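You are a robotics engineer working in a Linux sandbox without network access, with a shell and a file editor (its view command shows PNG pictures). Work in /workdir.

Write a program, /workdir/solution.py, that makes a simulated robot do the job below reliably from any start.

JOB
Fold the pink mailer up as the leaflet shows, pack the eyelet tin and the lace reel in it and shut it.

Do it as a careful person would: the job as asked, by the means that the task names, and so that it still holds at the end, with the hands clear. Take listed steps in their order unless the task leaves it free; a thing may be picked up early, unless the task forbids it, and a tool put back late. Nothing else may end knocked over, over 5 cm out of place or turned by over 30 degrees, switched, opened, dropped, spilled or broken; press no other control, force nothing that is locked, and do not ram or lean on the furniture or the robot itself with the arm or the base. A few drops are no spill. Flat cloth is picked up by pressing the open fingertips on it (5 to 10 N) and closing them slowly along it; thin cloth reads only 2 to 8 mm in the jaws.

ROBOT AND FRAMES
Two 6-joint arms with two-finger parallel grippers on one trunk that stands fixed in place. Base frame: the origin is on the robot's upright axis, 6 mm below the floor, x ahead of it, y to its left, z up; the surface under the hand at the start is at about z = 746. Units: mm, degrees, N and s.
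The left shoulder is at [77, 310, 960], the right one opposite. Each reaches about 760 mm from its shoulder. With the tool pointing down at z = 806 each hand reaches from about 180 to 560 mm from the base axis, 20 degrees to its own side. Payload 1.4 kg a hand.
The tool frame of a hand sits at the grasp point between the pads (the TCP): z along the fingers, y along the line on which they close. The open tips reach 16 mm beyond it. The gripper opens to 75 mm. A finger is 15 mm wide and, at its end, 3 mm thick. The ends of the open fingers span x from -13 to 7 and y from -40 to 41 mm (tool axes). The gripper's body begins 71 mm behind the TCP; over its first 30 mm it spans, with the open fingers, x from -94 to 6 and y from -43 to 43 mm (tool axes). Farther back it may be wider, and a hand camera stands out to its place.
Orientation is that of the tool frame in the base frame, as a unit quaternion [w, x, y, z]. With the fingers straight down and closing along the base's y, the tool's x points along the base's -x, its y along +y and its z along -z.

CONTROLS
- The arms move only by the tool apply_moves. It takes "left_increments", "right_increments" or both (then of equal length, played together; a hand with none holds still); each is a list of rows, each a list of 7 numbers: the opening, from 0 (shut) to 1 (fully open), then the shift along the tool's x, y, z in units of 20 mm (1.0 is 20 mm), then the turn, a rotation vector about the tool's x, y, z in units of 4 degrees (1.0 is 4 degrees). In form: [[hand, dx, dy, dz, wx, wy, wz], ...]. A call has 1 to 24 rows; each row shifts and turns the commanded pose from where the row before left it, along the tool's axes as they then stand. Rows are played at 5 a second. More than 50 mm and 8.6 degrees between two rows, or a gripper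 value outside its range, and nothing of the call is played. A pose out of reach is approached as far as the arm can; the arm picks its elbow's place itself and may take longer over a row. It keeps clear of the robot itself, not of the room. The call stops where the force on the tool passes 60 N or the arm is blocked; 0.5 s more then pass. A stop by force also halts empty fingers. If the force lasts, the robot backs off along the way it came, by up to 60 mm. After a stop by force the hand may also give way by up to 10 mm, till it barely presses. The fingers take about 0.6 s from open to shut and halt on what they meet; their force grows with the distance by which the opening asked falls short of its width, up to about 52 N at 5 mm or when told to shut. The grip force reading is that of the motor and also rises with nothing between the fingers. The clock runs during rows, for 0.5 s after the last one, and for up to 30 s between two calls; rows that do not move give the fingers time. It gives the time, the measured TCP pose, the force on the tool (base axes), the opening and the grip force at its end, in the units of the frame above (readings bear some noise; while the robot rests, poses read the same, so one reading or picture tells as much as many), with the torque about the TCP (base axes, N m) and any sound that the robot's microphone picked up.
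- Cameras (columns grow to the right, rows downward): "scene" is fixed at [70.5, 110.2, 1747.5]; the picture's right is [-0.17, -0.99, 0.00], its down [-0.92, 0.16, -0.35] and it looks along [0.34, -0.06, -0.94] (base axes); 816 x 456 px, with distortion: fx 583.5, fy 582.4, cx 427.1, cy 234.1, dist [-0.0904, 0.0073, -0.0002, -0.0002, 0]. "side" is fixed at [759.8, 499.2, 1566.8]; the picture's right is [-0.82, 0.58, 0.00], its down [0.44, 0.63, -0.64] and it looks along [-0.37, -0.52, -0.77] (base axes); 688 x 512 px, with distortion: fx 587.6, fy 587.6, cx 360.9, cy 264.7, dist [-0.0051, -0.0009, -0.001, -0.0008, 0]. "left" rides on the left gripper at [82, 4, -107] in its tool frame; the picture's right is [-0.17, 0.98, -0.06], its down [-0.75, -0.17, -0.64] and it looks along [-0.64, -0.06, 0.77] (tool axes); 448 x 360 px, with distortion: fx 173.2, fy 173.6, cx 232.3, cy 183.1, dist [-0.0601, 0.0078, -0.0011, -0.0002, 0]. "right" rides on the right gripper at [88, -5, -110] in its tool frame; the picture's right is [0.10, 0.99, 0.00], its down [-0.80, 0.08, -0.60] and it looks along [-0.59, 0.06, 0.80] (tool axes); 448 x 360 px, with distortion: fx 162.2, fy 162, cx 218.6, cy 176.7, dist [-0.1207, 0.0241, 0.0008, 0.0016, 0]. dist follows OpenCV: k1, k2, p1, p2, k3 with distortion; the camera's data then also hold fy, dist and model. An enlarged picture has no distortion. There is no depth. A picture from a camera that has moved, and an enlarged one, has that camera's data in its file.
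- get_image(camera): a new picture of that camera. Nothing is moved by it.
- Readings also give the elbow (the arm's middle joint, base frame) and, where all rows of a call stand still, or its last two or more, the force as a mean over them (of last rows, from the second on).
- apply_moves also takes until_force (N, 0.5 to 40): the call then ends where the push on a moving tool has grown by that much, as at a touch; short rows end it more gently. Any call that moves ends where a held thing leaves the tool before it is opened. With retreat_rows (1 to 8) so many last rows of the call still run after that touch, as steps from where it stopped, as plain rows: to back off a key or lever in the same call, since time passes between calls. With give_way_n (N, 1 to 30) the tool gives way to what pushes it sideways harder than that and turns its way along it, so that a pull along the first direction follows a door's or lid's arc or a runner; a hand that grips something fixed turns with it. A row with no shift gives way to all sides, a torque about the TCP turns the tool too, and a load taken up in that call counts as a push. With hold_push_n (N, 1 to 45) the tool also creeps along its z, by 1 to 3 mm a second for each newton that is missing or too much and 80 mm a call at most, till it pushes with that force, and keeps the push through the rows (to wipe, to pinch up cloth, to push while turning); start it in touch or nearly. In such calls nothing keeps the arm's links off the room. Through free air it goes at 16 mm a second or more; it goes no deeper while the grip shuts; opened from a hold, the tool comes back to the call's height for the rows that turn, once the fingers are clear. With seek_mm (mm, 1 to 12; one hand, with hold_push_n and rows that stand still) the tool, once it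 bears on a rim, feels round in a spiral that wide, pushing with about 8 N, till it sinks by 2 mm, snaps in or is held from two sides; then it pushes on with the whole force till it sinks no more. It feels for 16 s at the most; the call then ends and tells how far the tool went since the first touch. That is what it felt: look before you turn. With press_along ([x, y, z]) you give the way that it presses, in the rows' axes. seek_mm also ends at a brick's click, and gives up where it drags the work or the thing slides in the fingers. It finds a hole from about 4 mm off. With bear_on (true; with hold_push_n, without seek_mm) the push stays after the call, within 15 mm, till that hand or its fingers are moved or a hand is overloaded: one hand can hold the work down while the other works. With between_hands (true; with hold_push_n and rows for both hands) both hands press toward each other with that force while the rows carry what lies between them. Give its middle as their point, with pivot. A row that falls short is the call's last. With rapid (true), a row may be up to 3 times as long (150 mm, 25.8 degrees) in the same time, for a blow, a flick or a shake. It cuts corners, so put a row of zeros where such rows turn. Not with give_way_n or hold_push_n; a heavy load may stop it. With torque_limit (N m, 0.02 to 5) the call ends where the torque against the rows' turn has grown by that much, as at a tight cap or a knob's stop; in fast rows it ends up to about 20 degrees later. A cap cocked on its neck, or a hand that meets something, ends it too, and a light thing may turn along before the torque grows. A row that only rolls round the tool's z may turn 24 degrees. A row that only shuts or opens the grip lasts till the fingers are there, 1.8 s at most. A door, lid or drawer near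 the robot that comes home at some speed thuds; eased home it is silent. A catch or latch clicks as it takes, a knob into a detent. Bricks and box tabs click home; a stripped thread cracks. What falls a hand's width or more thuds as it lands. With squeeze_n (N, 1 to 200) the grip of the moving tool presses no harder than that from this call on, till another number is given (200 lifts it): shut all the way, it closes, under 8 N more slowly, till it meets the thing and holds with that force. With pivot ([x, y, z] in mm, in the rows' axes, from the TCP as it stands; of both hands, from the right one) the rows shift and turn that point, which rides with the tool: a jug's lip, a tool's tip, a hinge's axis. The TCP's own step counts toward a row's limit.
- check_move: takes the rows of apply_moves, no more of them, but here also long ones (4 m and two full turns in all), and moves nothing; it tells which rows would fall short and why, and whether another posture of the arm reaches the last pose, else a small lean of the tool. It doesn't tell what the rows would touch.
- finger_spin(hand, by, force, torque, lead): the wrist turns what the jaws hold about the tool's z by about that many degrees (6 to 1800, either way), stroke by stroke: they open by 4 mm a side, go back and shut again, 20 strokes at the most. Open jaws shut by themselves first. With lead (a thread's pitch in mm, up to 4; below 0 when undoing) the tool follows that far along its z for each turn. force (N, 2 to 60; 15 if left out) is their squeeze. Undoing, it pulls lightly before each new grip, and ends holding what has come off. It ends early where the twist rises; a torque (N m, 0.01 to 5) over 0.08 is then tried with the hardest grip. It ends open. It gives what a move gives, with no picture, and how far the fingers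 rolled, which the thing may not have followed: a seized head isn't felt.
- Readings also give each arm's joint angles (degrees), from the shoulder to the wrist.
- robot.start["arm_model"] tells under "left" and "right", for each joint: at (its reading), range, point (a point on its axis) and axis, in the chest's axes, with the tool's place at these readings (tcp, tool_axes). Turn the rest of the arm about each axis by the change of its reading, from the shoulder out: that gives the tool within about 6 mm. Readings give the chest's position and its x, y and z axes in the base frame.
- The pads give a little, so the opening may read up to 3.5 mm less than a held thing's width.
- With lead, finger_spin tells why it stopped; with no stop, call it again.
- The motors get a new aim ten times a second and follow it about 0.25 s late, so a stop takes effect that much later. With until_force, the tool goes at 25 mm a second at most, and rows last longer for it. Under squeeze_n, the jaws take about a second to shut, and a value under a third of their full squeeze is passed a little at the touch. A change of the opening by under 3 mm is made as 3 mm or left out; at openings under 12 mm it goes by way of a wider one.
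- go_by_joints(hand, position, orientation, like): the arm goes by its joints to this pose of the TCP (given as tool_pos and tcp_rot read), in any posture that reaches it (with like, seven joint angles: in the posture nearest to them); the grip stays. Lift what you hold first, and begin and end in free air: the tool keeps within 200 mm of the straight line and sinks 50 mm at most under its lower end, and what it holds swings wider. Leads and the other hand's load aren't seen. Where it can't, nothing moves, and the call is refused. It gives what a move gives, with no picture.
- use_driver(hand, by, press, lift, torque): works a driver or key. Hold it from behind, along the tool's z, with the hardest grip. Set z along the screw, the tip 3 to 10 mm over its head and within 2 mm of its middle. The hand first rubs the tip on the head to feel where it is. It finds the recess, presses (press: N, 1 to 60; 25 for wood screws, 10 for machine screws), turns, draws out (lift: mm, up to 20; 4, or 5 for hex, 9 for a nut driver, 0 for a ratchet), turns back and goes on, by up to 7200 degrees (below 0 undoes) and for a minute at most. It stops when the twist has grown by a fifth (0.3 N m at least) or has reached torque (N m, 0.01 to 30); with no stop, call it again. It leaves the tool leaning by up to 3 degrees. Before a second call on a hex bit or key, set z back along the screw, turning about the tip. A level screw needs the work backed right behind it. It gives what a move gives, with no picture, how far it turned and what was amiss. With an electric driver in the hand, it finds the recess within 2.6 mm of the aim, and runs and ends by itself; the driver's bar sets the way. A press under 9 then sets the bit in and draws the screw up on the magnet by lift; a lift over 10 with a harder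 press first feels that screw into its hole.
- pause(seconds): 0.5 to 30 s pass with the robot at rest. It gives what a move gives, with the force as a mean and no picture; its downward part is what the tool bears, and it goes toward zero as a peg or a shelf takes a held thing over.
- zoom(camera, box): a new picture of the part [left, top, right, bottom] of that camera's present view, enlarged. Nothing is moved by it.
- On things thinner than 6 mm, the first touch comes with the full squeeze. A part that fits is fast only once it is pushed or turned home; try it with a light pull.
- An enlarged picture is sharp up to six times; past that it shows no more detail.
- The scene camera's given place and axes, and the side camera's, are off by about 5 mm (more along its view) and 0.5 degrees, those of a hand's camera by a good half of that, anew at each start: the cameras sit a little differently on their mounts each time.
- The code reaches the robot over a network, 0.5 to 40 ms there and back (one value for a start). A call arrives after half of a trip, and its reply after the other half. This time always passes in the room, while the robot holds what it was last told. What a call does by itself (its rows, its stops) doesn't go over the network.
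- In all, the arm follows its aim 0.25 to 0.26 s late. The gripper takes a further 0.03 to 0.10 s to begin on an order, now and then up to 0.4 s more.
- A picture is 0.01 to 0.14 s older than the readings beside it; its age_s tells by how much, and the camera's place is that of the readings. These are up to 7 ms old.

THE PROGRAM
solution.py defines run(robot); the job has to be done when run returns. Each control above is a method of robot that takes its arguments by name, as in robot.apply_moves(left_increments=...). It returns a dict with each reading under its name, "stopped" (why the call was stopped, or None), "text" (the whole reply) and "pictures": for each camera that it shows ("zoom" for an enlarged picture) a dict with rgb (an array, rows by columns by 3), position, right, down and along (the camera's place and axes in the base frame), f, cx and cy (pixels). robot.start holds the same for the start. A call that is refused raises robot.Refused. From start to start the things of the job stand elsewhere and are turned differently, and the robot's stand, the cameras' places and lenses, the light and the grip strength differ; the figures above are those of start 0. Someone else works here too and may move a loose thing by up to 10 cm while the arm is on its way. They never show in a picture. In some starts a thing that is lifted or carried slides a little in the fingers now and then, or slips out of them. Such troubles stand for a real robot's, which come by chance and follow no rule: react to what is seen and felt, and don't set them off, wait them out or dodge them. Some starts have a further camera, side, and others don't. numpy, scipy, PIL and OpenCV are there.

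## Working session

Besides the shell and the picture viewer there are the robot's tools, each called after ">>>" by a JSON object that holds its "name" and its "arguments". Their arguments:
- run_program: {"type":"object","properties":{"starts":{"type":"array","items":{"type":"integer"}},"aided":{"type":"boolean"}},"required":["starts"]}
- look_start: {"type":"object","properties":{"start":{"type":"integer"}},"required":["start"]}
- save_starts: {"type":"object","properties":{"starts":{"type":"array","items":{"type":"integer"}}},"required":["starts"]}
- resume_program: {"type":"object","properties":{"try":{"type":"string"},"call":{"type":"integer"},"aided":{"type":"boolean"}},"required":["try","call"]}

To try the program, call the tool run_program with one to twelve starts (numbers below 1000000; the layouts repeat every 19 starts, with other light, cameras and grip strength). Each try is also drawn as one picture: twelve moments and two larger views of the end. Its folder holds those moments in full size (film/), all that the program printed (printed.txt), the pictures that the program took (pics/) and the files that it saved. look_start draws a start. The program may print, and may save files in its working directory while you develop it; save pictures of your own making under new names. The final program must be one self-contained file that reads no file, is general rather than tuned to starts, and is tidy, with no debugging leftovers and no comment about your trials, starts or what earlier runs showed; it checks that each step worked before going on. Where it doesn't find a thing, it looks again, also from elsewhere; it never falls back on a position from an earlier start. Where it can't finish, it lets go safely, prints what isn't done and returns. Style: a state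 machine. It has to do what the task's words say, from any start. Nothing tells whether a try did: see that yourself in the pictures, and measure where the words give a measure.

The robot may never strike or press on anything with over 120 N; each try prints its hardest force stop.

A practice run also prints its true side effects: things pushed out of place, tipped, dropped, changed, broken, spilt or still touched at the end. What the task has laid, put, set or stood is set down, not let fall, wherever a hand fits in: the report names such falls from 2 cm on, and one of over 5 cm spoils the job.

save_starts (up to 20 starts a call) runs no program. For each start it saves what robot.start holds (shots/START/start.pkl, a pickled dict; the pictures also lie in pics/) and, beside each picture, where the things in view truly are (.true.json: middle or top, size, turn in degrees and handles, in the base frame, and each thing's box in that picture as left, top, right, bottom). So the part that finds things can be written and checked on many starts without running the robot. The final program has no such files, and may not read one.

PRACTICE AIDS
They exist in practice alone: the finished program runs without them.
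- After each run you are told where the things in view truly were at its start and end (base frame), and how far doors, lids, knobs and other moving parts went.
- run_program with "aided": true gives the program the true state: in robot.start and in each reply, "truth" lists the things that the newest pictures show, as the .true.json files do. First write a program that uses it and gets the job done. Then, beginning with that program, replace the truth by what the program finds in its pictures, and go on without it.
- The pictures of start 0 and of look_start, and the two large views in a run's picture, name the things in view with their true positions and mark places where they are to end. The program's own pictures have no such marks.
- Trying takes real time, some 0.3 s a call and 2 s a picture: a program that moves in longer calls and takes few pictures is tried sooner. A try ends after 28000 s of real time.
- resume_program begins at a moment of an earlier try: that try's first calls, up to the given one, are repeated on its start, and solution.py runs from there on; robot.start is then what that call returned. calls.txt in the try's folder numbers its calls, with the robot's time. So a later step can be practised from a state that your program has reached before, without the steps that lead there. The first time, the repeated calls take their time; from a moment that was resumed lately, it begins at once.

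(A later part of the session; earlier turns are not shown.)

```bash
cd /workdir && wc -l src/*.py && cat mk.sh && cat lg.sh && ls runs | tail -20
```

```text
   132 src/a_kin.py
    64 src/b_card.py
   142 src/c_see.py
   148 src/c_tfit.py
   114 src/c_utable.py
   236 src/d_arm.py
    77 src/e_cal.py
   168 src/g_job.py
   547 src/h_fold.py
   440 src/i_room.py
   150 src/j_lid.py
   173 src/z_run.py
  2391 total
# usage: mk.sh "<cfg dict>" [mark.pkl] [extra.py]
cd /workdir; python3 - "$1" "$2" > /tmp/res.py <<'PY'
import sys
print('\nCFG=dict(%s)'%sys.argv[1]); print('RESUME=',[open(f if 'pkl' in f else 'runs/%s_start%s/mark_%03d.pkl'%(*f.split(':')[:2],int(f.split(':')[2])),'rb').read() for f in sys.argv[2].split()])
PY
cat src/*.py /tmp/res.py dbg/dbg.py $3 > solution.py; [ "$N" = 0 ] || python3 tools/mock2.py 2>&1 | grep -v '\^\^' | tail -${N:-25}; date
cd /workdir; for r in "$@"; do cat runs/$r*/log.txt | grep -v thing | sed -E 's/ (lfe|lbe|rfe|rbe|front)=(8[4-9]|9[0-5])//g; s/ +==/ ==/; s/^lead l [^|]*\|/lead/; s/ F 0.0,0.0,0.0//; s/ == +[0-9]+//; /lw=[0-9][0-9]/s/ (lo|lt|li|ro|rt|ri|back)=[0-9]+//g' | cut -c1-220; done
111_start56
112_start26
113_start26
114_start56
115_start56
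116_start56
117_start56
118_start133
118_start39
118_start40
118_start41
118_start42
118_start46
118_start51
118_start52
118_start54
118_start55
118_start66
118_start75
119_start41
```

```bash
cd /workdir && cat src/h_fold.py
```

```text
# ---------------------------------------------------------------- folding the tray

CORNER = vec(6.5, 0, 16)
PINCH = vec(0, 0, 8)
SETTING_TIME = 6


def press_down(arm, x, y, grip, rotation=None):
    """Queues holding the card on the table with both fingertips."""
    arm.to((x, y, 110), along(arm, 38) if rotation is None else rotation, CORNER, grip, pace=40)
    arm.to((x, y, 10))
    arm.to((x, y, CARD / 2), force=-EZ, pace=3)
    arm.to(force=-14 * EZ, rows=3)


def let_up(arm):
    arm.to(rows=3)
    arm.by(10 * EZ, pace=5)
    arm.by(100 * EZ)


def brace(holder, arm):
    """Queues for the holding hand the force that meets the other hand's push; half of it if it only presses on the card."""
    push = (0.5 if holder.grip else 1) * arm.force @ holder.work[:3, :3]
    holder.to(force=(-push[0], -push[1], holder.force[2]), rows=len(arm.queue) - len(holder.queue))


def pinch(body, arm, place, squeeze=18):
    """Shuts the fingers on one layer of card."""
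    arm.to(place, grip=0, rows=7)
    body.play(squeeze_n=squeeze)
    if not arm.holds(0.8, 4):
        body.pause(1)
    if not arm.holds(0.8, 5):
        raise Trouble(f'the {arm.hand} fingers missed the card')


class Hinge:
    """A flat panel that turns about a crease: a point of the crease, the way the panel runs and its length."""

    def __init__(self, point, way, length):
        self.point, self.way, self.length = vec(*point, 0), vec(*way, 0), length
        self.axis = np.cross(self.way, EZ)

    def turned(self, angle, out, up=0):
        return turn(angle * self.axis) @ (out * self.way + up * EZ)

    def place(self, angle, out, up=0):
        return self.point + self.turned(angle, out, up)

    def angle_of(self, place):
        return np.degrees(np.arctan2(place[2] + 1, (place - self.point) @ self.way))

    def pad(self, rotation, height=0):
        """The point on the shut fingers that faces the panel's edge, at a height over their tips."""
        x, y, _ = -self.way @ rotation
        return 6.5 if max(x, -rotation[2, 0]) > 0.1 else 0.7, np.sign(y) * (3 + 0.135 * height), 16 - height


def lift_edge(job, arm, hinge, rotation, top, push):
    """Presses a fingertip against a flat panel's cut edge and lifts the panel by friction to an angle."""
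    body, holder, length, way = job.body, job.other(arm), hinge.length, hinge.way
    arm.to(hinge.place(0, length + 8, 90), rotation, hinge.pad(rotation), 0, pace=40)
    arm.to(hinge.place(0, length + 8, 5))
    body.play()
    arm.to(hinge.place(0, length + 5, -2.5), force=-EZ, pace=2)
    arm.to(hinge.place(0, length + 4, -2.5), force=-6 * EZ)
    body.play()
    for out, inward, down in ((3, 0, 2.5), (-1, 2, 2.5), (-2, push, 3), (-2, push, 5), (-2, push, 3)):
        arm.to(hinge.place(0, length + out, -3), force=-inward * way - down * EZ, pace=2)
        brace(holder, arm)
    body.play()
    reached = aim = 0
    lift = 1.3
    for _ in range(8):
        for aim in np.linspace(aim, min(reached + 18, top + 3), 4)[1:]:
            arm.to(hinge.place(aim, length - 2, -1.5), turn(aim / 2 * hinge.axis) @ rotation,
                   force=hinge.turned(aim, -push, lift), pace=9, swing=5)
        brace(holder, arm)
        body.play()
        reached = hinge.angle_of(arm.place())
        lift += 0.1 * (aim - reached)
        if reached > top - 3:
            break
    for out in (0, 3, 12):
        arm.to(hinge.place(min(reached, top + 5), length + out))
        brace(holder, arm)
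    arm.by(hinge.turned(top, 8), rotation=rotation)


def push_over(job, arm, hinge, rotation, rest, leans, push, end=174):
    """Lays a panel that stands a little open over flat, and holds it there till its crease has set."""
    def leaning(angle):
        return turn(-np.interp(angle, (90, 150), leans) * hinge.axis) @ rotation

    body, length, way = job.body, hinge.length, hinge.way
    height = min(length * sin(rest) - 2, 12)
    edge = hinge.place(rest, length, -1.5)
    arm.to(edge + 12 * way + 10 * EZ, leaning(0), hinge.pad(rotation, height), 0)
    arm.to(edge + 10 * way)
    body.play()
    arm.to(edge + 3 * way, pace=3)
    arm.to(edge, force=-2 * way, pace=3)
    arm.to(force=-push * way)
    body.play()
    for angle in np.arange(rest + 5, 91, 7):
        inward = np.interp(angle, (50, 80), (push, 0))
        arm.to(hinge.place(angle, length - 1, -1.5), force=hinge.turned(angle, -inward, 1.5), pace=12)
    for angle in (*range(100, end - 1, 9), end, end):
        deeper = np.interp(angle, (end - 30, end), (5 + 2 * min(job.failures, 3), 0))
        arm.to(hinge.place(angle, length - height - deeper, -1.5), leaning(angle), hinge.pad(rotation),
               force=hinge.turned(angle, 0, np.interp(angle, (100, end - 30, end), (1.8, 2.8, end / 30))), pace=12)
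    body.play()
    body.pause(SETTING_TIME)
    for angle in np.linspace(end - 14, 0.43 * end, 7):
        arm.to(hinge.place(angle, length - height, -1.5), leaning(angle), pace=15)
    arm.by(60 * EZ)


def fold_back_ear(job, arm, hold=(20, 40), heading=0, back=0):
    """The other hand, turned by a heading, holds the blank down at a place on its own side."""
    holder, s = job.other(arm), arm.sign
    press_down(holder, hold[0], -hold[1] * s, 45, turn(heading * EZ) @ along(holder, 38))
    holder.to(force=-17 * EZ)
    job.body.play()
    lift_edge(job, arm, Hinge((64, 75 * s), (0, s), 45), turn(20 * s * EZ) @ across(arm), 42, 7 + job.failures % 3)
    push_over(job, arm, Hinge((72, 75 * s), (0, s), 45), across(arm, back), 15, (12, 0), 4)
    job.stand_back(arm)
    job.body.play()
    let_up(holder)
    job.angles[arm.hand + ' back ear'] = 102


def on_back_ear(arm, angle):
    return vec(49, 75 * arm.sign, 0) + turn(-angle * EY) @ vec(39, 0, 29)


def take_back_ear(job, arm, back):
    beside = on_back_ear(arm, job.angles['back']) - 4 * arm.sign * EY
    arm.to(beside + turn(-back * EY) @ vec(-15, 0, 70), across(arm, back), PINCH, 30, pace=40)
    arm.to(beside + turn(-back * EY) @ vec(0, 0, 30))
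    arm.to(beside, pace=10)
    job.body.play()
    pinch(job.body, arm, on_back_ear(arm, job.angles['back']))


def swing_back_wall(job, arm, back, end):
    """Pinches the standing back ear and turns the back wall up by it. The hand keeps its hold."""
    start = job.angles['back']
    take_back_ear(job, arm, back)
    for angle in np.linspace(start, end, int((end - start) / 5) + 2):
        arm.to(on_back_ear(arm, angle), across(arm, back + angle - start), force=turn(-angle * EY) @ vec(-0.6, 0, 0.8))
    job.body.play()
    job.angles['back'] = end


def leave_pinch(arm, grip=24):
    """Queues opening the fingers, drawing them up along the card and going out to the hand's own side."""
    jaws = arm.goal[:3, 1] @ arm.work[:3, :3]
    arm.to(grip=grip, rows=3)
    arm.by(55 * unit(EZ - jaws[2] * jaws))
    arm.by((0, 30 * arm.sign, 15))


def bend_back_wall(job, arm):
    """One stroke that leaves the back wall standing more steeply."""
    start = job.angles['back']
    back = max(start - 38, -8)
    swing_back_wall(job, arm, back, start + 50 - back)
    job.body.pause(SETTING_TIME)
    leave_pinch(arm)
    job.stand_back(arm)
    job.body.play()
    job.angles['back'] *= 0.48


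def raise_back_wall(job):
    press_down(job.left, -25, 35, 36)
    job.body.play()
    bend_back_wall(job, job.right)
    let_up(job.left)


def tip_on_lid(job, arm):
    """Presses the back wall flat, so that the base rocks up off the table."""
    hinge, start = Hinge((49, 15 * arm.sign), (1, 0), 61), job.angles['back']
    arm.to(hinge.place(start, 50, 12) + 60 * EZ, along(arm, 38), CORNER + 16 * arm.sign * EY, 29, pace=40)
    arm.to(hinge.place(start, 50, 12))
    for angle in np.linspace(start, 0, 9):
        arm.to(hinge.place(angle, 50, CARD / 2), pace=6)
    arm.to(force=-10 * EZ, rows=2)


def raise_front_wall(job):
    """Takes the front wall in the air, and keeps it up while the base comes down again."""
    body, arm, holder = job.body, job.right, job.left

    def hold(base, wall, out=42):
        return vec(49 - 98 * cos(base) - out * cos(wall), 36 * arm.sign, 98 * sin(base) + out * sin(wall))

    tip_on_lid(job, holder)
    start, steep = job.angles['back'], 60
    job.angles.update(base=start)
    body.play()
    rotation = along(arm, 35, 90 - steep)
    arm.to(hold(start, start) + 55 * vec(-cos(steep), 0, sin(steep)), rotation, PINCH, 60, pace=40)
    arm.to(hold(start, start), pace=15)
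    body.play(squeeze_n=200)
    for angle in np.linspace(start, steep, 5):
        arm.to(hold(angle, angle), grip=np.interp(angle, (start, steep), (60, 20)))
    pinch(body, arm, None, 22)
    let_up(holder)
    job.stand_back(holder)
    body.play()
    for share in np.linspace(0, 1, 12):
        wall = steep + share * (95 - steep)
        arm.to(hold(steep * (1 - share), wall), along(arm, 35, 90 - wall), force=-3 * share * EZ)
    job.angles.update(base=0, back=start)
    body.play()
    arm.to(hold(0, 78), along(arm, 35, 12))
    leave_pinch(arm, 50)
    job.angles['front'] = 55


def hold_base(job, arm):
    press_down(arm, 28, 5 * arm.sign, 26, along(arm, 38, -11))
    arm.to(force=(-2, 0, -15))
    job.body.play()
    job.angles['base'] = 0


def set_base_down(job):
    """Rocks a mailer that has tipped on its lid back. If it tips again, its back wall is bent up further."""
    holder = min(job.left, job.right, key=lambda arm: job.angles[arm.hand + ' outer'] > 20)
    hold_base(job, holder)
    if job.failures:
        bend_back_wall(job, job.other(holder))
    let_up(holder)


def fold_front_wall(job):
    arm, holder = job.right, job.left
    hold_base(job, holder)
    arm.to((-100, -30, 100), along(arm, 35), CORNER, 0, pace=40)
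    push_over(job, arm, Hinge((-49, -30), (-1, 0), 61.5), along(arm, 35), job.angles['front'], (0, 30), 1.5, 153)
    job.stand_back(arm)
    job.body.play()
    let_up(holder)
    job.angles['front'] = 100


def hold_front_wall(job, arm, angle=86):
    """Holds the mailer down by its front wall, and that just short of upright, where the side walls pass it."""
    hinge = Hinge((-49, 48 * arm.sign), (-1, 0), 61.5)
    above = hinge.place(job.angles['front'], 110)
    arm.to(above, along(arm, 36), TIP, 46, pace=40)
    arm.to(hinge.place(job.angles['front'], 45) - 8 * arm.sign * EY - 4 * EZ, pace=15)
    job.body.play()
    arm.to(hinge.place(angle, 41) - 8 * arm.sign * EY, along(arm, 36, 90 - angle))
    pinch(job.body, arm, None)
    arm.to(force=-8 * EZ, rows=2)
    job.body.play()
    job.angles['front'] = angle


def lead(job, arm, moves, axes, force):
    """Pushes held card along a path. The aim stays just ahead of the finger, and the force follows its lag."""
    holder, last, aim, reached = job.other(arm), len(moves) - 1, 0, 0
    places = np.array([move['place'] for move in moves])
    for _ in range(last):
        for aim in range(aim + 1, min(reached + 3, last) + 1) or [aim]:
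            arm.to(**moves[aim], force=axes[aim] @ force)
        brace(holder, arm)
        job.body.play()
        lag = arm.lag() - holder.lag() * (1, 1, 0)
        reached = np.linalg.norm(places - (places[aim] - lag), axis=1).argmin()
        force = force + 0.07 * lag @ axes[aim]
        if aim == last and reached >= last - 1:
            return
        if np.linalg.norm(force) > 11:
            break
    raise Trouble(f'the card does not give way to the {arm.hand} finger')


def sweep_flat(job, arm, crease, way, side, radius, rotation, gap=0):
    """Sweeps a flap of an upright panel round with one finger, and pinches it flat on the panel till it has set."""
    body, holder, grip = job.body, job.other(arm), min(74, radius + 24)
    finger = (0, np.sign(rotation[:, 1] @ side) * (grip / 2 + 1.5), 16)

    def ahead(angle):
        return cos(angle) * side - sin(angle) * way

    def behind(angle):
        clear = 1.5 + 3 * abs(cos(angle)) + 9 * abs(sin(angle))
        return crease + radius * ahead(angle - 90) - clear * ahead(angle)

    arm.to(behind(-22) + 75 * EZ, rotation, finger, grip, pace=40)
    arm.to(behind(-22), pace=15)
    body.play(squeeze_n=200)
    arm.to(behind(0), pace=6)
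    angles = range(0, 161, 8)
    lead(job, arm, [dict(place=behind(angle)) for angle in angles],
         [np.column_stack([ahead(angle - 100), ahead(angle - 10)]) for angle in angles], vec(0, 2))
    flat = crease - (radius + 4) * way
    for width in range(int(grip) - 10, 14, -10):
        arm.to(flat + (min((behind(160) - crease) @ side, width - 3) - width / 2) * side, point=TIP, grip=width,
               force=-side)
    arm.to(flat + max(gap / 2 - 2, 1.5) * side, grip=gap, rows=6)
    brace(holder, arm)
    body.play(squeeze_n=22)
    body.pause(SETTING_TIME)
    arm.to(flat + 12 * way + 4 * side, grip=18 + gap / 2, rows=3)
    arm.to(crease - 12 * way + 6 * side, grip=30 + gap / 2, rows=2)
    arm.to(crease + 30 * way + 6 * side, pace=12)
    arm.by(75 * EZ)


def fold_front_ear(job, arm):
    holder, s = job.other(arm), arm.sign
    hold_front_wall(job, holder, 90)
    sweep_flat(job, arm, vec(-49, 75 * s, 18), s * EY, EX, 33, along(arm, 35))
    job.stand_back(arm)
    job.body.play()
    leave_pinch(holder)
    job.angles[arm.hand + ' front ear'] = 102


def inner_wall(arm, outer, top, inner):
    return panel_poses({arm.hand + ' outer': outer, arm.hand + ' top': top, arm.hand + ' inner': inner})[arm.hand + ' inner']


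def follow(job, arm, holder):
    """Shifts the working hand's frame by as much as the holding hand has given way."""
    arm.work = job.mailer @ frame(origin=-holder.lag() * (1, 1, 0))


def lift_side_wall(job, arm):
    """Tilts the mailer to get a finger under its side wall, stands that up and creases its top."""
    body, holder, s = job.body, job.other(arm), arm.sign
    spot, finger = vec(-28, 161 * s, -CARD / 2), vec(6.5, -2 * s, 16)
    hold_front_wall(job, holder)
    held = inverse(job.mailer) @ holder.goal
    tilted = about(vec(0, -205 * s, 0), 10 * s * EX) @ held
    holder.to(apply(tilted, holder.point), tilted[:3, :3], swing=2)
    under = vec(spot[0], 178 * s, 32)
    arm.to(under + (0, 50 * s, 70), across(arm, 20, 45), finger, 0, pace=40)
    arm.to(under + (0, 45 * s, 8))
    body.play()
    arm.to(under, pace=10)
    body.play()
    holder.to(apply(held, holder.point), held[:3, :3], rows=8)
    holder.to(force=-8 * EZ, rows=2)
    arm.to(apply(inner_wall(arm, 55, 0, 0), spot), rows=8, force=(0, -0.7 * s, 0.5))
    for outer in (67, 79, 90):
        arm.to(apply(inner_wall(arm, outer, 0, 0), spot), across(arm, 20, 45 - (outer - 55) / 2), force=-1.5 * s * EY)
    brace(holder, arm)
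    body.play()
    for top in range(10, 101, 15):
        follow(job, arm, holder)
        pose = inner_wall(arm, 90, top, 10)
        arm.to(apply(pose, spot), force=4 * pose[:3, 2] - s * EY, rows=2)
        brace(holder, arm)
        if top % 30 == 10:
            body.play()
    body.pause(SETTING_TIME)
    for angle in (80, 65, 50, 40):
        arm.to(apply(inner_wall(arm, angle, angle, 0), spot), pace=15)
        brace(holder, arm)
    arm.by((0, 25 * s, 40))
    job.stand_back(arm)
    body.play()
    leave_pinch(holder)
    job.angles.update({arm.hand + ' outer': 50, arm.hand + ' top': 50, arm.hand + ' inner': 5})


def stand_outer_wall(job, arm, spot, back):
    """Queues standing the outer wall up by the inner wall. The outer finger comes after it, under the ridge."""
    s, stance = arm.sign, (across(arm, back, 34), (6.5, -38 * arm.sign, 16), 74)
    outer, top, inner = (job.angles[f'{arm.hand} {name}'] for name in ('outer', 'top', 'inner'))
    if top + inner < 75:
        way = [apply(inner_wall(arm, angle, top + max(angle - outer, 0) / 3, inner), spot)
               for angle in (outer - 10, *np.linspace(outer, 82, 5))]
    else:
        way = np.linspace((spot[0], 125 * s, 82), (spot[0], 35 * s, 82), 9)
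    arm.to(way[0] + 60 * EZ, *stance, pace=40)
    arm.to(way[0])
    job.body.play(squeeze_n=16)
    for place, push in zip(way[1:], np.linspace(0.8, 1.5, len(way) - 1)):
        arm.to(place, force=(0, -s * push, -0.5))


def play_against(job, arm):
    """Plays a hand's work on a side wall. The holding hand meets its push and, on the front wall, tells where the tray goes."""
    holder = job.other(arm)
    holder.to(force=holder.force @ holder.work[:3, :3] * (1, 0, 1) - arm.force @ arm.work[:3, :3] * EY, rows=len(arm.queue))
    job.body.play()
    if job.angles[holder.hand + ' outer'] > 80:
        follow(job, arm, holder)


def roll_side_wall(job, arm):
    """Rolls the inner wall over the ears with one finger, while the other keeps the outer wall upright."""
    s, back = arm.sign, 33
    spot = vec(-14, 192 * s, -CARD / 2)

    def roll(top, inner, lean, inward):
        pose = inner_wall(arm, 90, top, inner)
        tip = apply(pose, spot)
        grip = (82 - s * tip[1]) / cos(lean)
        rotation = across(arm, np.interp(tip[2], (10, 45), (28, back)), lean)
        arm.to(tip, rotation, (6.5, -s * grip / 2, 16), grip, (0, -inward * s, 2 * pose[2, 2]), 8, rows=2)

    stand_outer_wall(job, arm, spot, back)
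    for steps in ([(64, 8, 32, 2)], [(68, 10, 28, 2), (75, 18, 20, 1.5)],
                  [(80, 22, 19, 1.5), (85, 28, 17, 1), (88, 40, 14, 1), (86, 55, 10, 0), (84, 70, 7, 0), (78, 84, 4, 0)]):
        for step in steps:
            roll(*step)
        play_against(job, arm)
    if np.linalg.norm(arm.lag()) > 35:
        raise Trouble(f'the {arm.hand} inner wall does not roll in')


def close_side_wall(job, arm):
    """Pinches the outer and the inner wall together at their foot."""
    s, low = arm.sign, 9 + np.clip(arm.lag()[2], -4, 2)
    for squeeze in (26, 36, 46):
        arm.to((-12, 70 * s, low), across(arm, 25, 2), CORNER, 27, force=-EZ, rows=3)
        arm.to((-12, 72 * s, low), grip=0, rows=2)
        arm.to((-12, 74 * s, low + 5), across(arm, 25, 6), force=EZ, rows=6)
        job.body.play(squeeze_n=squeeze)
        if arm.holds(6, 10.5):
            return
    raise Trouble(f'the {arm.hand} walls do not close')


def heard_click(job, arm):
    if 'click' in job.body.news:
        job.clicked.add(arm.hand)
    return arm.hand in job.clicked


def draw_tab_in(job, arm):
    """Slides the fingers down the pinched walls, ever more loosely, till the inner wall's tab clicks into its slot."""
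    for squeeze, force in ((8, 16), (5, 20), (3, 20)):
        arm.to(rotation=across(arm, 25, 1), rows=2)
        arm.to(force=-force * EZ, rows=6)
        job.body.play(squeeze_n=squeeze)
        if heard_click(job, arm):
            break
    arm.to(arm.place(), rows=2)


def push_tab_in(job, arm):
    """Holds the walls loosely and leans the hand back till its palm bears on their top."""
    s, rotation = arm.sign, across(arm, 53, 1)
    arm.to((-12, 74 * s, 16), grip=13, rows=3)
    arm.to((31, 74 * s, 24), rotation, pace=6, swing=4)
    job.body.play(squeeze_n=200)
    arm.to(grip=0, rows=5)
    arm.to((31, 74 * s, 14), pace=3)
    arm.to(force=(2, 0, -16 - 4 * job.failures), rows=7)
    job.body.play(squeeze_n=5)
    arm.to(arm.place(), rows=3)


def turn_held(arm, point, angles):
    """Queues turning a hand about a point of the work; it keeps its push."""
    pose = about(vec(*point), angles) @ inverse(arm.work) @ arm.goal
    arm.to(apply(pose, arm.point), pose[:3, :3], force=arm.force @ arm.work[:3, :3], swing=4)


def hold_back_wall(job, holder, angle):
    """Holds the back wall up by its ear, and swings that out a little to make room for the other arm."""
    swing_back_wall(job, holder, job.angles['back'] - 38, 89)
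    turn_held(holder, (49, 75 * holder.sign, 0), -16 * holder.sign * EZ)
    job.body.play()
    job.glance(holder)
    reached = job.angles['back'] + job.angles['lid'] / 2
    if reached < 74:
        raise Trouble('the back wall has not come upright')
    turn_held(holder, (49, 0, 0), -np.clip(angle - reached, -10, 5) * EY)


def lock_side_wall(job, arm):
    """The other hand holds the back wall up or, where a locked side wall already does that, the front wall."""
    holder, s, short = job.other(arm), arm.sign, 7 if job.failures else 3
    if first := job.angles[holder.hand + ' outer'] < 80:
        hold_back_wall(job, holder, 89 - short)
    else:
        hold_front_wall(job, holder)
    job.clicked.discard(arm.hand)
    job.body.news = ''
    roll_side_wall(job, arm)
    if first:
        turn_held(holder, (49, 0, 0), -short * EY)
        job.angles['back'] = 89
    close_side_wall(job, arm)
    (push_tab_in if job.failures else draw_tab_in)(job, arm)
    for grip, height in ((36, 12), (50, 25), (74, 50), (74, 85)):
        arm.to((-12, 85 * s, height), across(arm, 25 + height / 12, height / 5), (6.5, s * grip / 2, 16), grip, pace=10, rows=2)
    arm.by((0, 60 * s, 40))
    job.stand_back(arm)
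    job.body.play()
    heard_click(job, arm)
    leave_pinch(holder)
    job.angles.update({arm.hand + ' outer': 90, arm.hand + ' top': 87, arm.hand + ' inner': 93})


def press_on_side_wall(job, arm, y, force):
    """Sets both fingertips on the top of a side wall, a little aside after a failure, and presses."""
    s, y = arm.sign, y + (0, -2.5, 2.5)[job.failures % 3]
    aim = y - 1
    for _ in range(5):
        arm.to((-11, aim * s, 70), rows=2)
        arm.to((-11, aim * s, 61), force=-EZ, pace=3)
        job.body.play()
        miss = arm.place()[1] * s - y
        if abs(miss) < 1.6:
            break
        aim -= 0.7 * miss
    arm.to(force=(0, -s, -force), rows=int(force / 3))
    job.body.play()
    if arm.place()[2] < 42:
        arm.to(arm.place() + (0, 15 * s, 10), rows=2)
        job.body.play()
        raise Trouble(f'the {arm.hand} fingers slipped off the side wall')


def press_tab_home(job, arm):
    """Seats a side wall's tab in its slot by pressing on the wall's top."""
    holder, beside = job.other(arm), ((-15, 155 * arm.sign, 95), along(arm, 20, 15))
    if held := job.angles[holder.hand + ' outer'] < 20:
        hold_back_wall(job, holder, 89)
    job.body.news = ''
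    arm.to(*beside, TIP, 24, pace=40)
    arm.to((-11, 80 * arm.sign, 80), along(arm, 3))
    press_on_side_wall(job, arm, 75, 32 if job.failures else 24)
    heard_click(job, arm)
    arm.to(rows=3)
    arm.by(15 * EZ, pace=8)
    arm.to(*beside)
    job.stand_back(arm)
    job.body.play()
    if held:
        leave_pinch(holder)
```

```bash
cd /workdir && cat src/d_arm.py src/g_job.py
```

```text
# ---------------------------------------------------------------- moving the arms

TIP = vec(0, 0, 16)
NO_FORCE = vec(0, 0, 0)
STIFFNESS = vec(80, 80, 80, 10, 10, 10)
FRICTION = vec(0.23, 0.23, 0.23, 0.42, 0.45, 0.38)
DROOP = vec(0, 0.015, 0.015, 0, 0, 0)
LINK_MASSES = (1.4, 0.9, 0.46, 0.4, 0.7)
CHEST_ROOM = 22


class Trouble(Exception):
    """A step can't go on as planned."""


def reading(reply, hand):
    w, x, y, z = reply[hand + '_tcp_rot']
    return frame(Rotation.from_quat([x, y, z, w]).as_matrix(), reply[hand + '_tool_pos'])


def blend(first, last, share, point=TIP):
    """A pose between two others, with the given point of the tool on a straight line."""
    rotation = first[:3, :3] @ turn(share * turn_of(first[:3, :3].T @ last[:3, :3]))
    return frame(rotation, (1 - share) * apply(first, point) + share * apply(last, point) - rotation @ point)


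def rows_between(first, last, millimetres, degrees):
    step = inverse(first) @ last
    return int(np.ceil(max(np.linalg.norm(step[:3, 3]) / millimetres, np.linalg.norm(turn_of(step[:3, :3])) / degrees)))


def joint_torques(places, axes, point, force):
    return (np.cross(point - places, force) * axes).sum(1) / 1000


def weight_torques(hand, q):
    pose, places, axes = chain(hand, q)
    middles = [*(places[1:4] + places[2:5]) / 2, places[4], apply(pose, (-44, 0, -90))]
    return sum(joint_torques(places, axes, middle, -9.81 * mass * EZ) * (np.arange(6) <= link)
               for link, (middle, mass) in enumerate(zip(middles, LINK_MASSES), 1))


def error_causes(hand, q, lag=np.zeros(6)):
    """What parts the true joint angles from their readings: offset, sag, play under weight, play when driven."""
    weight = weight_torques(hand, q)
    return np.array([np.ones(6), weight, np.tanh(weight / 0.05), np.tanh(lag / 0.1)])


class Arm:
    """One arm, its calibration and the moves that are queued for it."""

    def __init__(self, hand, start):
        self.hand, self.sign = hand, SIGN[hand]
        self.errors, self.stand = np.zeros((4, 6)), np.eye(4)
        self.read = self.commanded = self.aim = self.goal = reading(start, hand)
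        self.mount = inverse(self.read) @ camera_pose(start['pictures'][hand])
        self.width = self.grip = min(start[hand + '_gripper_width'], 75)
        self.q, self.lead = joints_for(hand, self.read)[0], np.zeros(6)
        self.work, self.point, self.force = np.eye(4), TIP, NO_FORCE
        self.queue = []

    def joints(self):
        """The joint readings and the causes of their errors."""
        q = joints_for(self.hand, self.read)[0]
        return q, error_causes(self.hand, q, joints_for(self.hand, self.commanded)[0] - q)

    def pose(self):
        q, causes = self.joints()
        return self.stand @ chain(self.hand, q + (self.errors * causes).sum(0))[0]

    def place(self):
        """Where the tool's working point is, in the frame of the work."""
        return apply(inverse(self.work) @ self.pose(), self.point)

    def lag(self):
        return apply(inverse(self.work) @ self.goal, self.point) - self.place()

    def joints_at(self, pose):
        """Joint angles for a pose, and how far they and their readings stay inside their limits."""
        q, room = joints_for(self.hand, inverse(self.stand) @ pose)
        return q, min(room, *(q - self.errors[0] - JOINT_LOW), *(JOINT_HIGH - q + self.errors[0]))

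    def holds(self, least, most):
        return least < self.width < most

    def balls(self, q):
        middles, radii = arm_balls(self.hand, q)
        return apply(self.stand, middles), radii

    def joints_near(self, pose):
        """Joint angles for a pose; at the end of its reach the hand leans a little toward the shoulder."""
        tip = apply(pose, self.point)
        axis = unit(np.cross(tip - (60, 300 * self.sign, 0), EZ))
        for lean in np.arange(0, 12, 0.5):
            q, room = self.joints_at(about(tip, lean * axis) @ pose)
            if room > 0:
                return q
        raise Trouble(f'the {self.hand} arm does not reach')

    def to(self, place=None, rotation=None, point=None, grip=None, force=NO_FORCE, pace=25, swing=7, rows=1):
        """Queues a straight move of the working point in the frame of the work, pushing with a force at its end."""
        self.point = self.point if point is None else vec(*point)
        self.grip = self.grip if grip is None else grip
        now = inverse(self.work) @ self.goal
        place = apply(now, self.point) if place is None else vec(*place)
        rotation = now[:3, :3] if rotation is None else rotation
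        first, last = self.goal, self.work @ frame(rotation, place - rotation @ self.point)
        before, after = self.force, self.work[:3, :3] @ vec(*force)
        count = max(rows, rows_between(first, last, pace, swing))
        for share in np.arange(1, count + 1) / count:
            self.add(blend(first, last, share, self.point), before + share * (after - before), pace >= 40 and share < 1)

    def by(self, shift, **how):
        self.to(apply(inverse(self.work) @ self.goal, self.point) + shift, **how)

    def read_joints(self, q):
        """What the joints read where they truly have these angles, and the torques of the arm's weight."""
        causes = error_causes(self.hand, q)
        return q - (self.errors * causes).sum(0), causes[1]

    def yielding(self, q, point, force):
        """How far the soft joints give way when a point of the tool pushes with a force."""
        pose, places, axes = chain(self.hand, q)
        return np.degrees(joint_torques(places, axes, apply(pose, point), force) / STIFFNESS)

    def add(self, goal, force, on_the_way):
        """Queues the command under which the arm comes to a pose and pushes there. A mere way may bend round the chest."""
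        q, weight = self.read_joints(self.joints_near(goal))
        friction = FRICTION + 0.055 * abs(weight)
        self.lead = np.clip(self.lead + 8 * (q - self.q), -friction, friction)
        for share in (1, 0.8, 0.6, 0.3, 0):
            aim = q + self.lead + self.yielding(q, self.point, force * (share, share, 1)) - DROOP * weight
            aim = np.clip(aim, JOINT_LOW + 0.5, JOINT_HIGH - 0.5)
            if chest_gap(arm_balls(self.hand, aim, self.grip)) > CHEST_ROOM:
                self.goal, self.force, self.q = goal, force, q
                self.queue.append((chain(self.hand, aim)[0], self.grip, q))
                return
        if not on_the_way:
            raise Trouble(f'the {self.hand} hand would come too near the chest')
        self.add(frame(origin=(4, 0, 4)) @ goal, force, True)

    def row(self, aim, grip):
        step = inverse(self.commanded) @ aim
        self.commanded = aim
        return [float(np.clip(grip / 75, 0, 1)), *step[:3, 3] / 20, *turn_of(step[:3, :3]) / 4]


class Body:
    """Both arms and the calls that move them."""

    def __init__(self, robot):
        self.robot = robot
        self.arms = {hand: Arm(hand, robot.start) for hand in HANDS}
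        self.left, self.right = self.arms.values()
        self.news = ''

    def take(self, reply):
        self.news += reply['text']
        for hand, arm in self.arms.items():
            arm.read, arm.width = reading(reply, hand), reply[hand + '_gripper_width']

    def pause(self, seconds):
        self.take(self.robot.pause(seconds=seconds))

    def check_apart(self):
        paths = [[arm.balls(2 * q - arm.read_joints(q)[0]) for *_, q in arm.queue or [(arm.q,)]] for arm in self.arms.values()]
        for row in range(max(map(len, paths))):
            if arm_gap(*(path[min(row, len(path) - 1)] for path in paths)) < -4:
                raise Trouble('the arms would meet')

    def play(self, loaded=False, **options):
        """Plays the queued moves of both arms together, and goes on where card slipped or an arm fell a little short."""
        self.check_apart()
        shortfall = 0
        while self.left.queue or self.right.queue:
            moving = [arm for arm in self.arms.values() if arm.queue]
            rows, steps = {arm.hand: [] for arm in moving}, []
            for step in range(max(len(arm.queue) for arm in moving)):
                targets = [(arm, arm.commanded, *arm.queue[min(step, len(arm.queue) - 1)][:2]) for arm in moving]
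                count = max(1, *(rows_between(first, last, 45, 8.4) for _, first, last, _ in targets))
                if len(steps) + count > 24:
                    break
                steps += [step] * count
                for arm, first, last, grip in targets:
                    rows[arm.hand] += [arm.row(blend(first, last, (k + 1) / count), grip) for k in range(count)]
            reply = self.robot.apply_moves(**{hand + '_increments': rows[hand] for hand in rows}, **options)
            self.take(reply)
            short = re.search(r'out of reach.*short by ([\d.]+) mm', reply['text'])
            stop = re.search(r'row (\d+)', reply['stopped'] or short and short[0] or '')
            played = steps[min(int(stop[1]), len(steps)) - 1 if stop else -1] + 1
            for arm in moving:
                arm.aim, arm.queue = arm.queue[:played][-1][0], arm.queue[played:]
            if reply['stopped'] or short:
                options = {}
                for arm in self.arms.values():
                    arm.commanded = arm.read if reply['stopped'] else self.settle(arm)
                    arm.queue = arm.queue or [(arm.aim, arm.grip, arm.q)]
                if reply['stopped'] and (loaded or 'left the tool' not in reply['stopped']):
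                    raise Trouble(reply['stopped'])
                shortfall += float(short[1]) + 3 if short else 0
                if shortfall > 40:
                    raise Trouble('an arm falls short of its aim')

    def settle(self, arm):
        """Makes the pose where a hand is its commanded one, and gives that."""
        pose = arm.read
        x, y, z, w = Rotation.from_matrix(pose[:3, :3]).as_quat()
        try:
            self.take(self.robot.go_by_joints(hand=arm.hand, position=pose[:3, 3].tolist(), orientation=[w, x, y, z]))
        except self.robot.Refused:
            return arm.aim
        return pose

    def forget_moves(self):
        for arm in self.arms.values():
            arm.queue, arm.goal, arm.force, arm.q = [], arm.pose(), NO_FORCE, arm.joints()[0]


def sin(degrees):
    return np.sin(np.radians(degrees))


def cos(degrees):
    return np.cos(np.radians(degrees))


def across(arm, back=0, out=0):
    """The jaws close along y, the camera is toward the robot; the hand leans back and out to its own side."""
    return turn(-arm.sign * out * EX) @ turn(-back * EY) @ DOWN


def along(arm, out=0, back=0):
    """The jaws close along x, the camera is on the outside; the hand leans out to its own side and back."""
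    return turn(-back * EY) @ turn(-arm.sign * out * EX) @ turn(-arm.sign * 90 * EZ) @ DOWN


# ---------------------------------------------------------------- what the job knows

BLANK_BOX = np.array([(x, y, 0) for x in (-135, 285) for y in (-230, 230)], float)
BLANK_DOTS = np.argwhere(BLANK_PANELS[::24, ::24]) * 24
DOT_PANELS = np.r_[CUT_PANELS[::3], BLANK_PANELS[tuple(BLANK_DOTS.T)] - 1]
DOT_POINTS = np.vstack([CUT_POINTS[::3], BLANK_PLAN.xy[tuple(BLANK_DOTS.T)] @ np.eye(2, 3)])
GOOD_MATCH, FAIR_MATCH, FAINT_MATCH = 0.65, 0.5, 0.33


class Job:
    """The robot, and what it knows of the mailer, the table and the things to pack."""

    def __init__(self, robot):
        self.robot, self.body = robot, Body(robot)
        self.left, self.right = self.body.left, self.body.right
        self.scene_fix = np.eye(4)
        self.overview = self.mailer = self.table = self.calibrated_at = self.held = None
        self.angles, self.seen = dict.fromkeys(PANELS, 0.0), dict.fromkeys(PANELS, 0.0)
        self.things, self.missed_at = dict.fromkeys(MARKINGS), np.zeros(3)
        self.packed, self.moved_aside, self.clicked = {}, set(), set()
        self.tries, self.failures, self.match = Counter(), 0, 1

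    def other(self, arm):
        return self.body.arms[OTHER[arm.hand]]

    def set_mailer(self, pose):
        self.mailer = self.left.work = self.right.work = pose

    def card(self):
        """Points all over the mailer as it stands."""
        return on_panels(placed_panels(self.mailer, self.angles)[DOT_PANELS], DOT_POINTS)

    def loose_things(self):
        return {name: thing for name, thing in self.things.items() if thing and name not in self.packed}

    def place_of(self, name):
        if not self.things[name]:
            raise Trouble(f'the {name} is not in sight')
        return self.things[name].place

    def scene(self, points=None):
        """A new view of the scene camera, enlarged round the points if some are given."""
        if points is None:
            picture = self.robot.get_image(camera='scene')['pictures']['scene']
        else:
            picture = self.robot.zoom(camera='scene', box=self.overview.box_round(points))['pictures']['zoom']
        return View(picture, self.scene_fix @ camera_pose(picture))

    def hand_view(self, arm):
        return View(self.robot.get_image(camera=arm.hand)['pictures'][arm.hand], arm.pose() @ arm.mount)

    def stand_back(self, *arms):
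        """Queues the way to where a hand is clear of the mailer and its camera watches it."""
        x, y, z = self.mailer[:3, 3]
        for arm in arms:
            arm.work = frame(origin=(np.clip(x, 300, 400), np.clip(y, -80, 80), z))
            arm.to((30, 230 * arm.sign, 130), across(arm, 0, 50), TIP, pace=40, swing=8)
            arm.work = self.mailer

    def see_mailer(self, moved, *arms):
        """Gives the mailer's pose, its crease angles and their match by new views, and the one from above."""
        above = self.scene(apply(self.mailer, np.vstack([BLANK_BOX, (50, 0, 230)])))
        evidence = [Evidence(view, self.mailer[:3, 3], view is above) for view in (above, *map(self.hand_view, arms))]
        evidence[0].discount(np.insert(TABLE_PLAN.xy[self.table.from_clutter < -4], 2, self.table.height, 1), self.body.arms.values())
        pose, angles = fit_mailer(evidence, self.mailer, [self.angles, self.seen], moved)
        return pose, angles, np.mean([view.fill(placed_panels(pose, angles)) for view in evidence]), above

    def glance(self, holder):
        """Looks where the mailer has got to while a hand holds its back wall."""
        pose, angles, *_ = self.see_mailer(['back'], self.other(holder))
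        if np.linalg.norm(pose[:3, 3] - self.mailer[:3, 3]) > 40:
            raise Trouble('the mailer has slid away')
        self.set_mailer(pose)
        self.angles.update(back=angles['back'], lid=angles['lid'])

    def look(self, moved=()):
        """Takes the hands clear and looks at the mailer and the things. A thing that is hidden keeps its place."""
        self.stand_back(self.left, self.right)
        self.body.play()
        pose, self.seen, self.match, above = self.see_mailer(moved, self.left, self.right)
        self.angles = dict(self.seen)
        self.set_mailer(pose)
        for name, thing in self.loose_things().items():
            if not self.spot(name, above, thing.place, 170) and self.in_sight(above, thing.place):
                self.things[name] = None

    def in_sight(self, view, place):
        """Tells whether a view shows a thing at this place, with no hand and no lid before it."""
        lid = self.card()[self.card()[:, 2] > self.table.height + 70]
        balls = [(lid, np.full(len(lid), -20))] + [arm.balls(arm.joints()[0]) for arm in (self.left, self.right)]
        ray = unit(view.pose[:3, 3] - place)
        return (view.holds(view.pixels(place + oval(45, 45)[0])).all()
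                and all((np.linalg.norm(np.cross(middles - place, ray), axis=1) > radii + 40).all() for middles, radii in balls))

    def spot(self, name, view, *near):
        """Looks for a thing in a view, and notes where it is. Tells whether it was found."""
        thing = find_thing(view, self.table, name, *near)
        expected = near and np.linalg.norm(thing.place - near[0]) < 15
        if thing.match < (FAIR_MATCH if expected else GOOD_MATCH) or near and not self.in_sight(view, thing.place):
            return False
        self.things[name] = thing
        x, y, _ = apply(inverse(self.mailer), thing.place)
        if abs(x) < 35 and abs(y) < 55 and min(self.angles[hand + ' outer'] for hand in HANDS) > 80:
            self.packed[name] = y
        return True


def sight_blank(job, rough):
    """The flat blank's pose as the scene camera sees it."""
    view = job.scene(apply(rough, BLANK_BOX))
    told, view.pose = view.pose, inverse(rough) @ view.pose
    if not sight_flat_blank(view, (16, 8, 5, 3, 2)):
        raise Trouble('the flat mailer is not where it was seen')
    return told @ inverse(view.pose)


def calibrate(job, rough):
    """Calibrates the scene camera and both arms on the flat blank."""
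    park(job.body, job.left, job.right)
    seen = sight_blank(job, rough)
    blank = frame(turn(turn_of(seen[:3, :3]) * EZ), (*seen[:2, 3], (rough if job.table else seen)[2, 3]))
    fix = blank @ inverse(seen)
    job.scene_fix, job.overview.pose = fix @ job.scene_fix, fix @ job.overview.pose
    for arm in (job.left, job.right):
        model = calibrate_arm(job.body, arm, blank)
        if abs(apply(sight_blank(job, blank), BLANK_BOX) - apply(blank, BLANK_BOX))[:, :2].max() > 3:
            raise Trouble('the flat mailer was moved')
        arm.errors, arm.stand, arm.mount = model
        job.body.forget_moves()
    job.calibrated_at = blank[:3, 3]
    return blank


def survey(job):
    """Finds the flat blank, calibrates on it, and maps the table."""
    park(job.body, job.left, job.right)
    job.overview = job.scene()
    rough, score = find_flat_blank(job.overview, vec(400, 0), TABLE_HEIGHT)
    if score < 12:
        raise Trouble('the flat mailer is not in sight')
    blank = calibrate(job, rough)
    job.overview = job.scene()
    job.table = Table(job.overview, blank)
    job.set_mailer(blank)
    for name in job.things:
        if job.spot(name, job.overview):
            job.table.free(job.things[name].place)


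def seek_things(job):
    """Looks for missing things with the arms out of the way, then enlarged, then from the hands."""
    def views():
        park(job.body, job.left, job.right)
        yield job.scene()
        for x, y in itertools.product((330, 580), (0, 280, -280)):
            if job.overview.holds(job.overview.pixels((x, y, job.table.height))):
                yield job.scene(vec(x, y, job.table.height) + 180 * vec((1, 1, 0), (1, -1, 0), (-1, 1, 0), (-1, -1, 0)))
        for arm in (job.left, job.right):
            for x, y in ((300, 400), (430, 380), (430, 230)):
                arm.to((x, y * arm.sign, job.table.height + 130), DOWN, TIP, 74, pace=40)
                job.body.play()
                yield job.hand_view(arm)

    for view in views():
        if all([job.things[name] or job.spot(name, view) for name in job.things]):
            return
```

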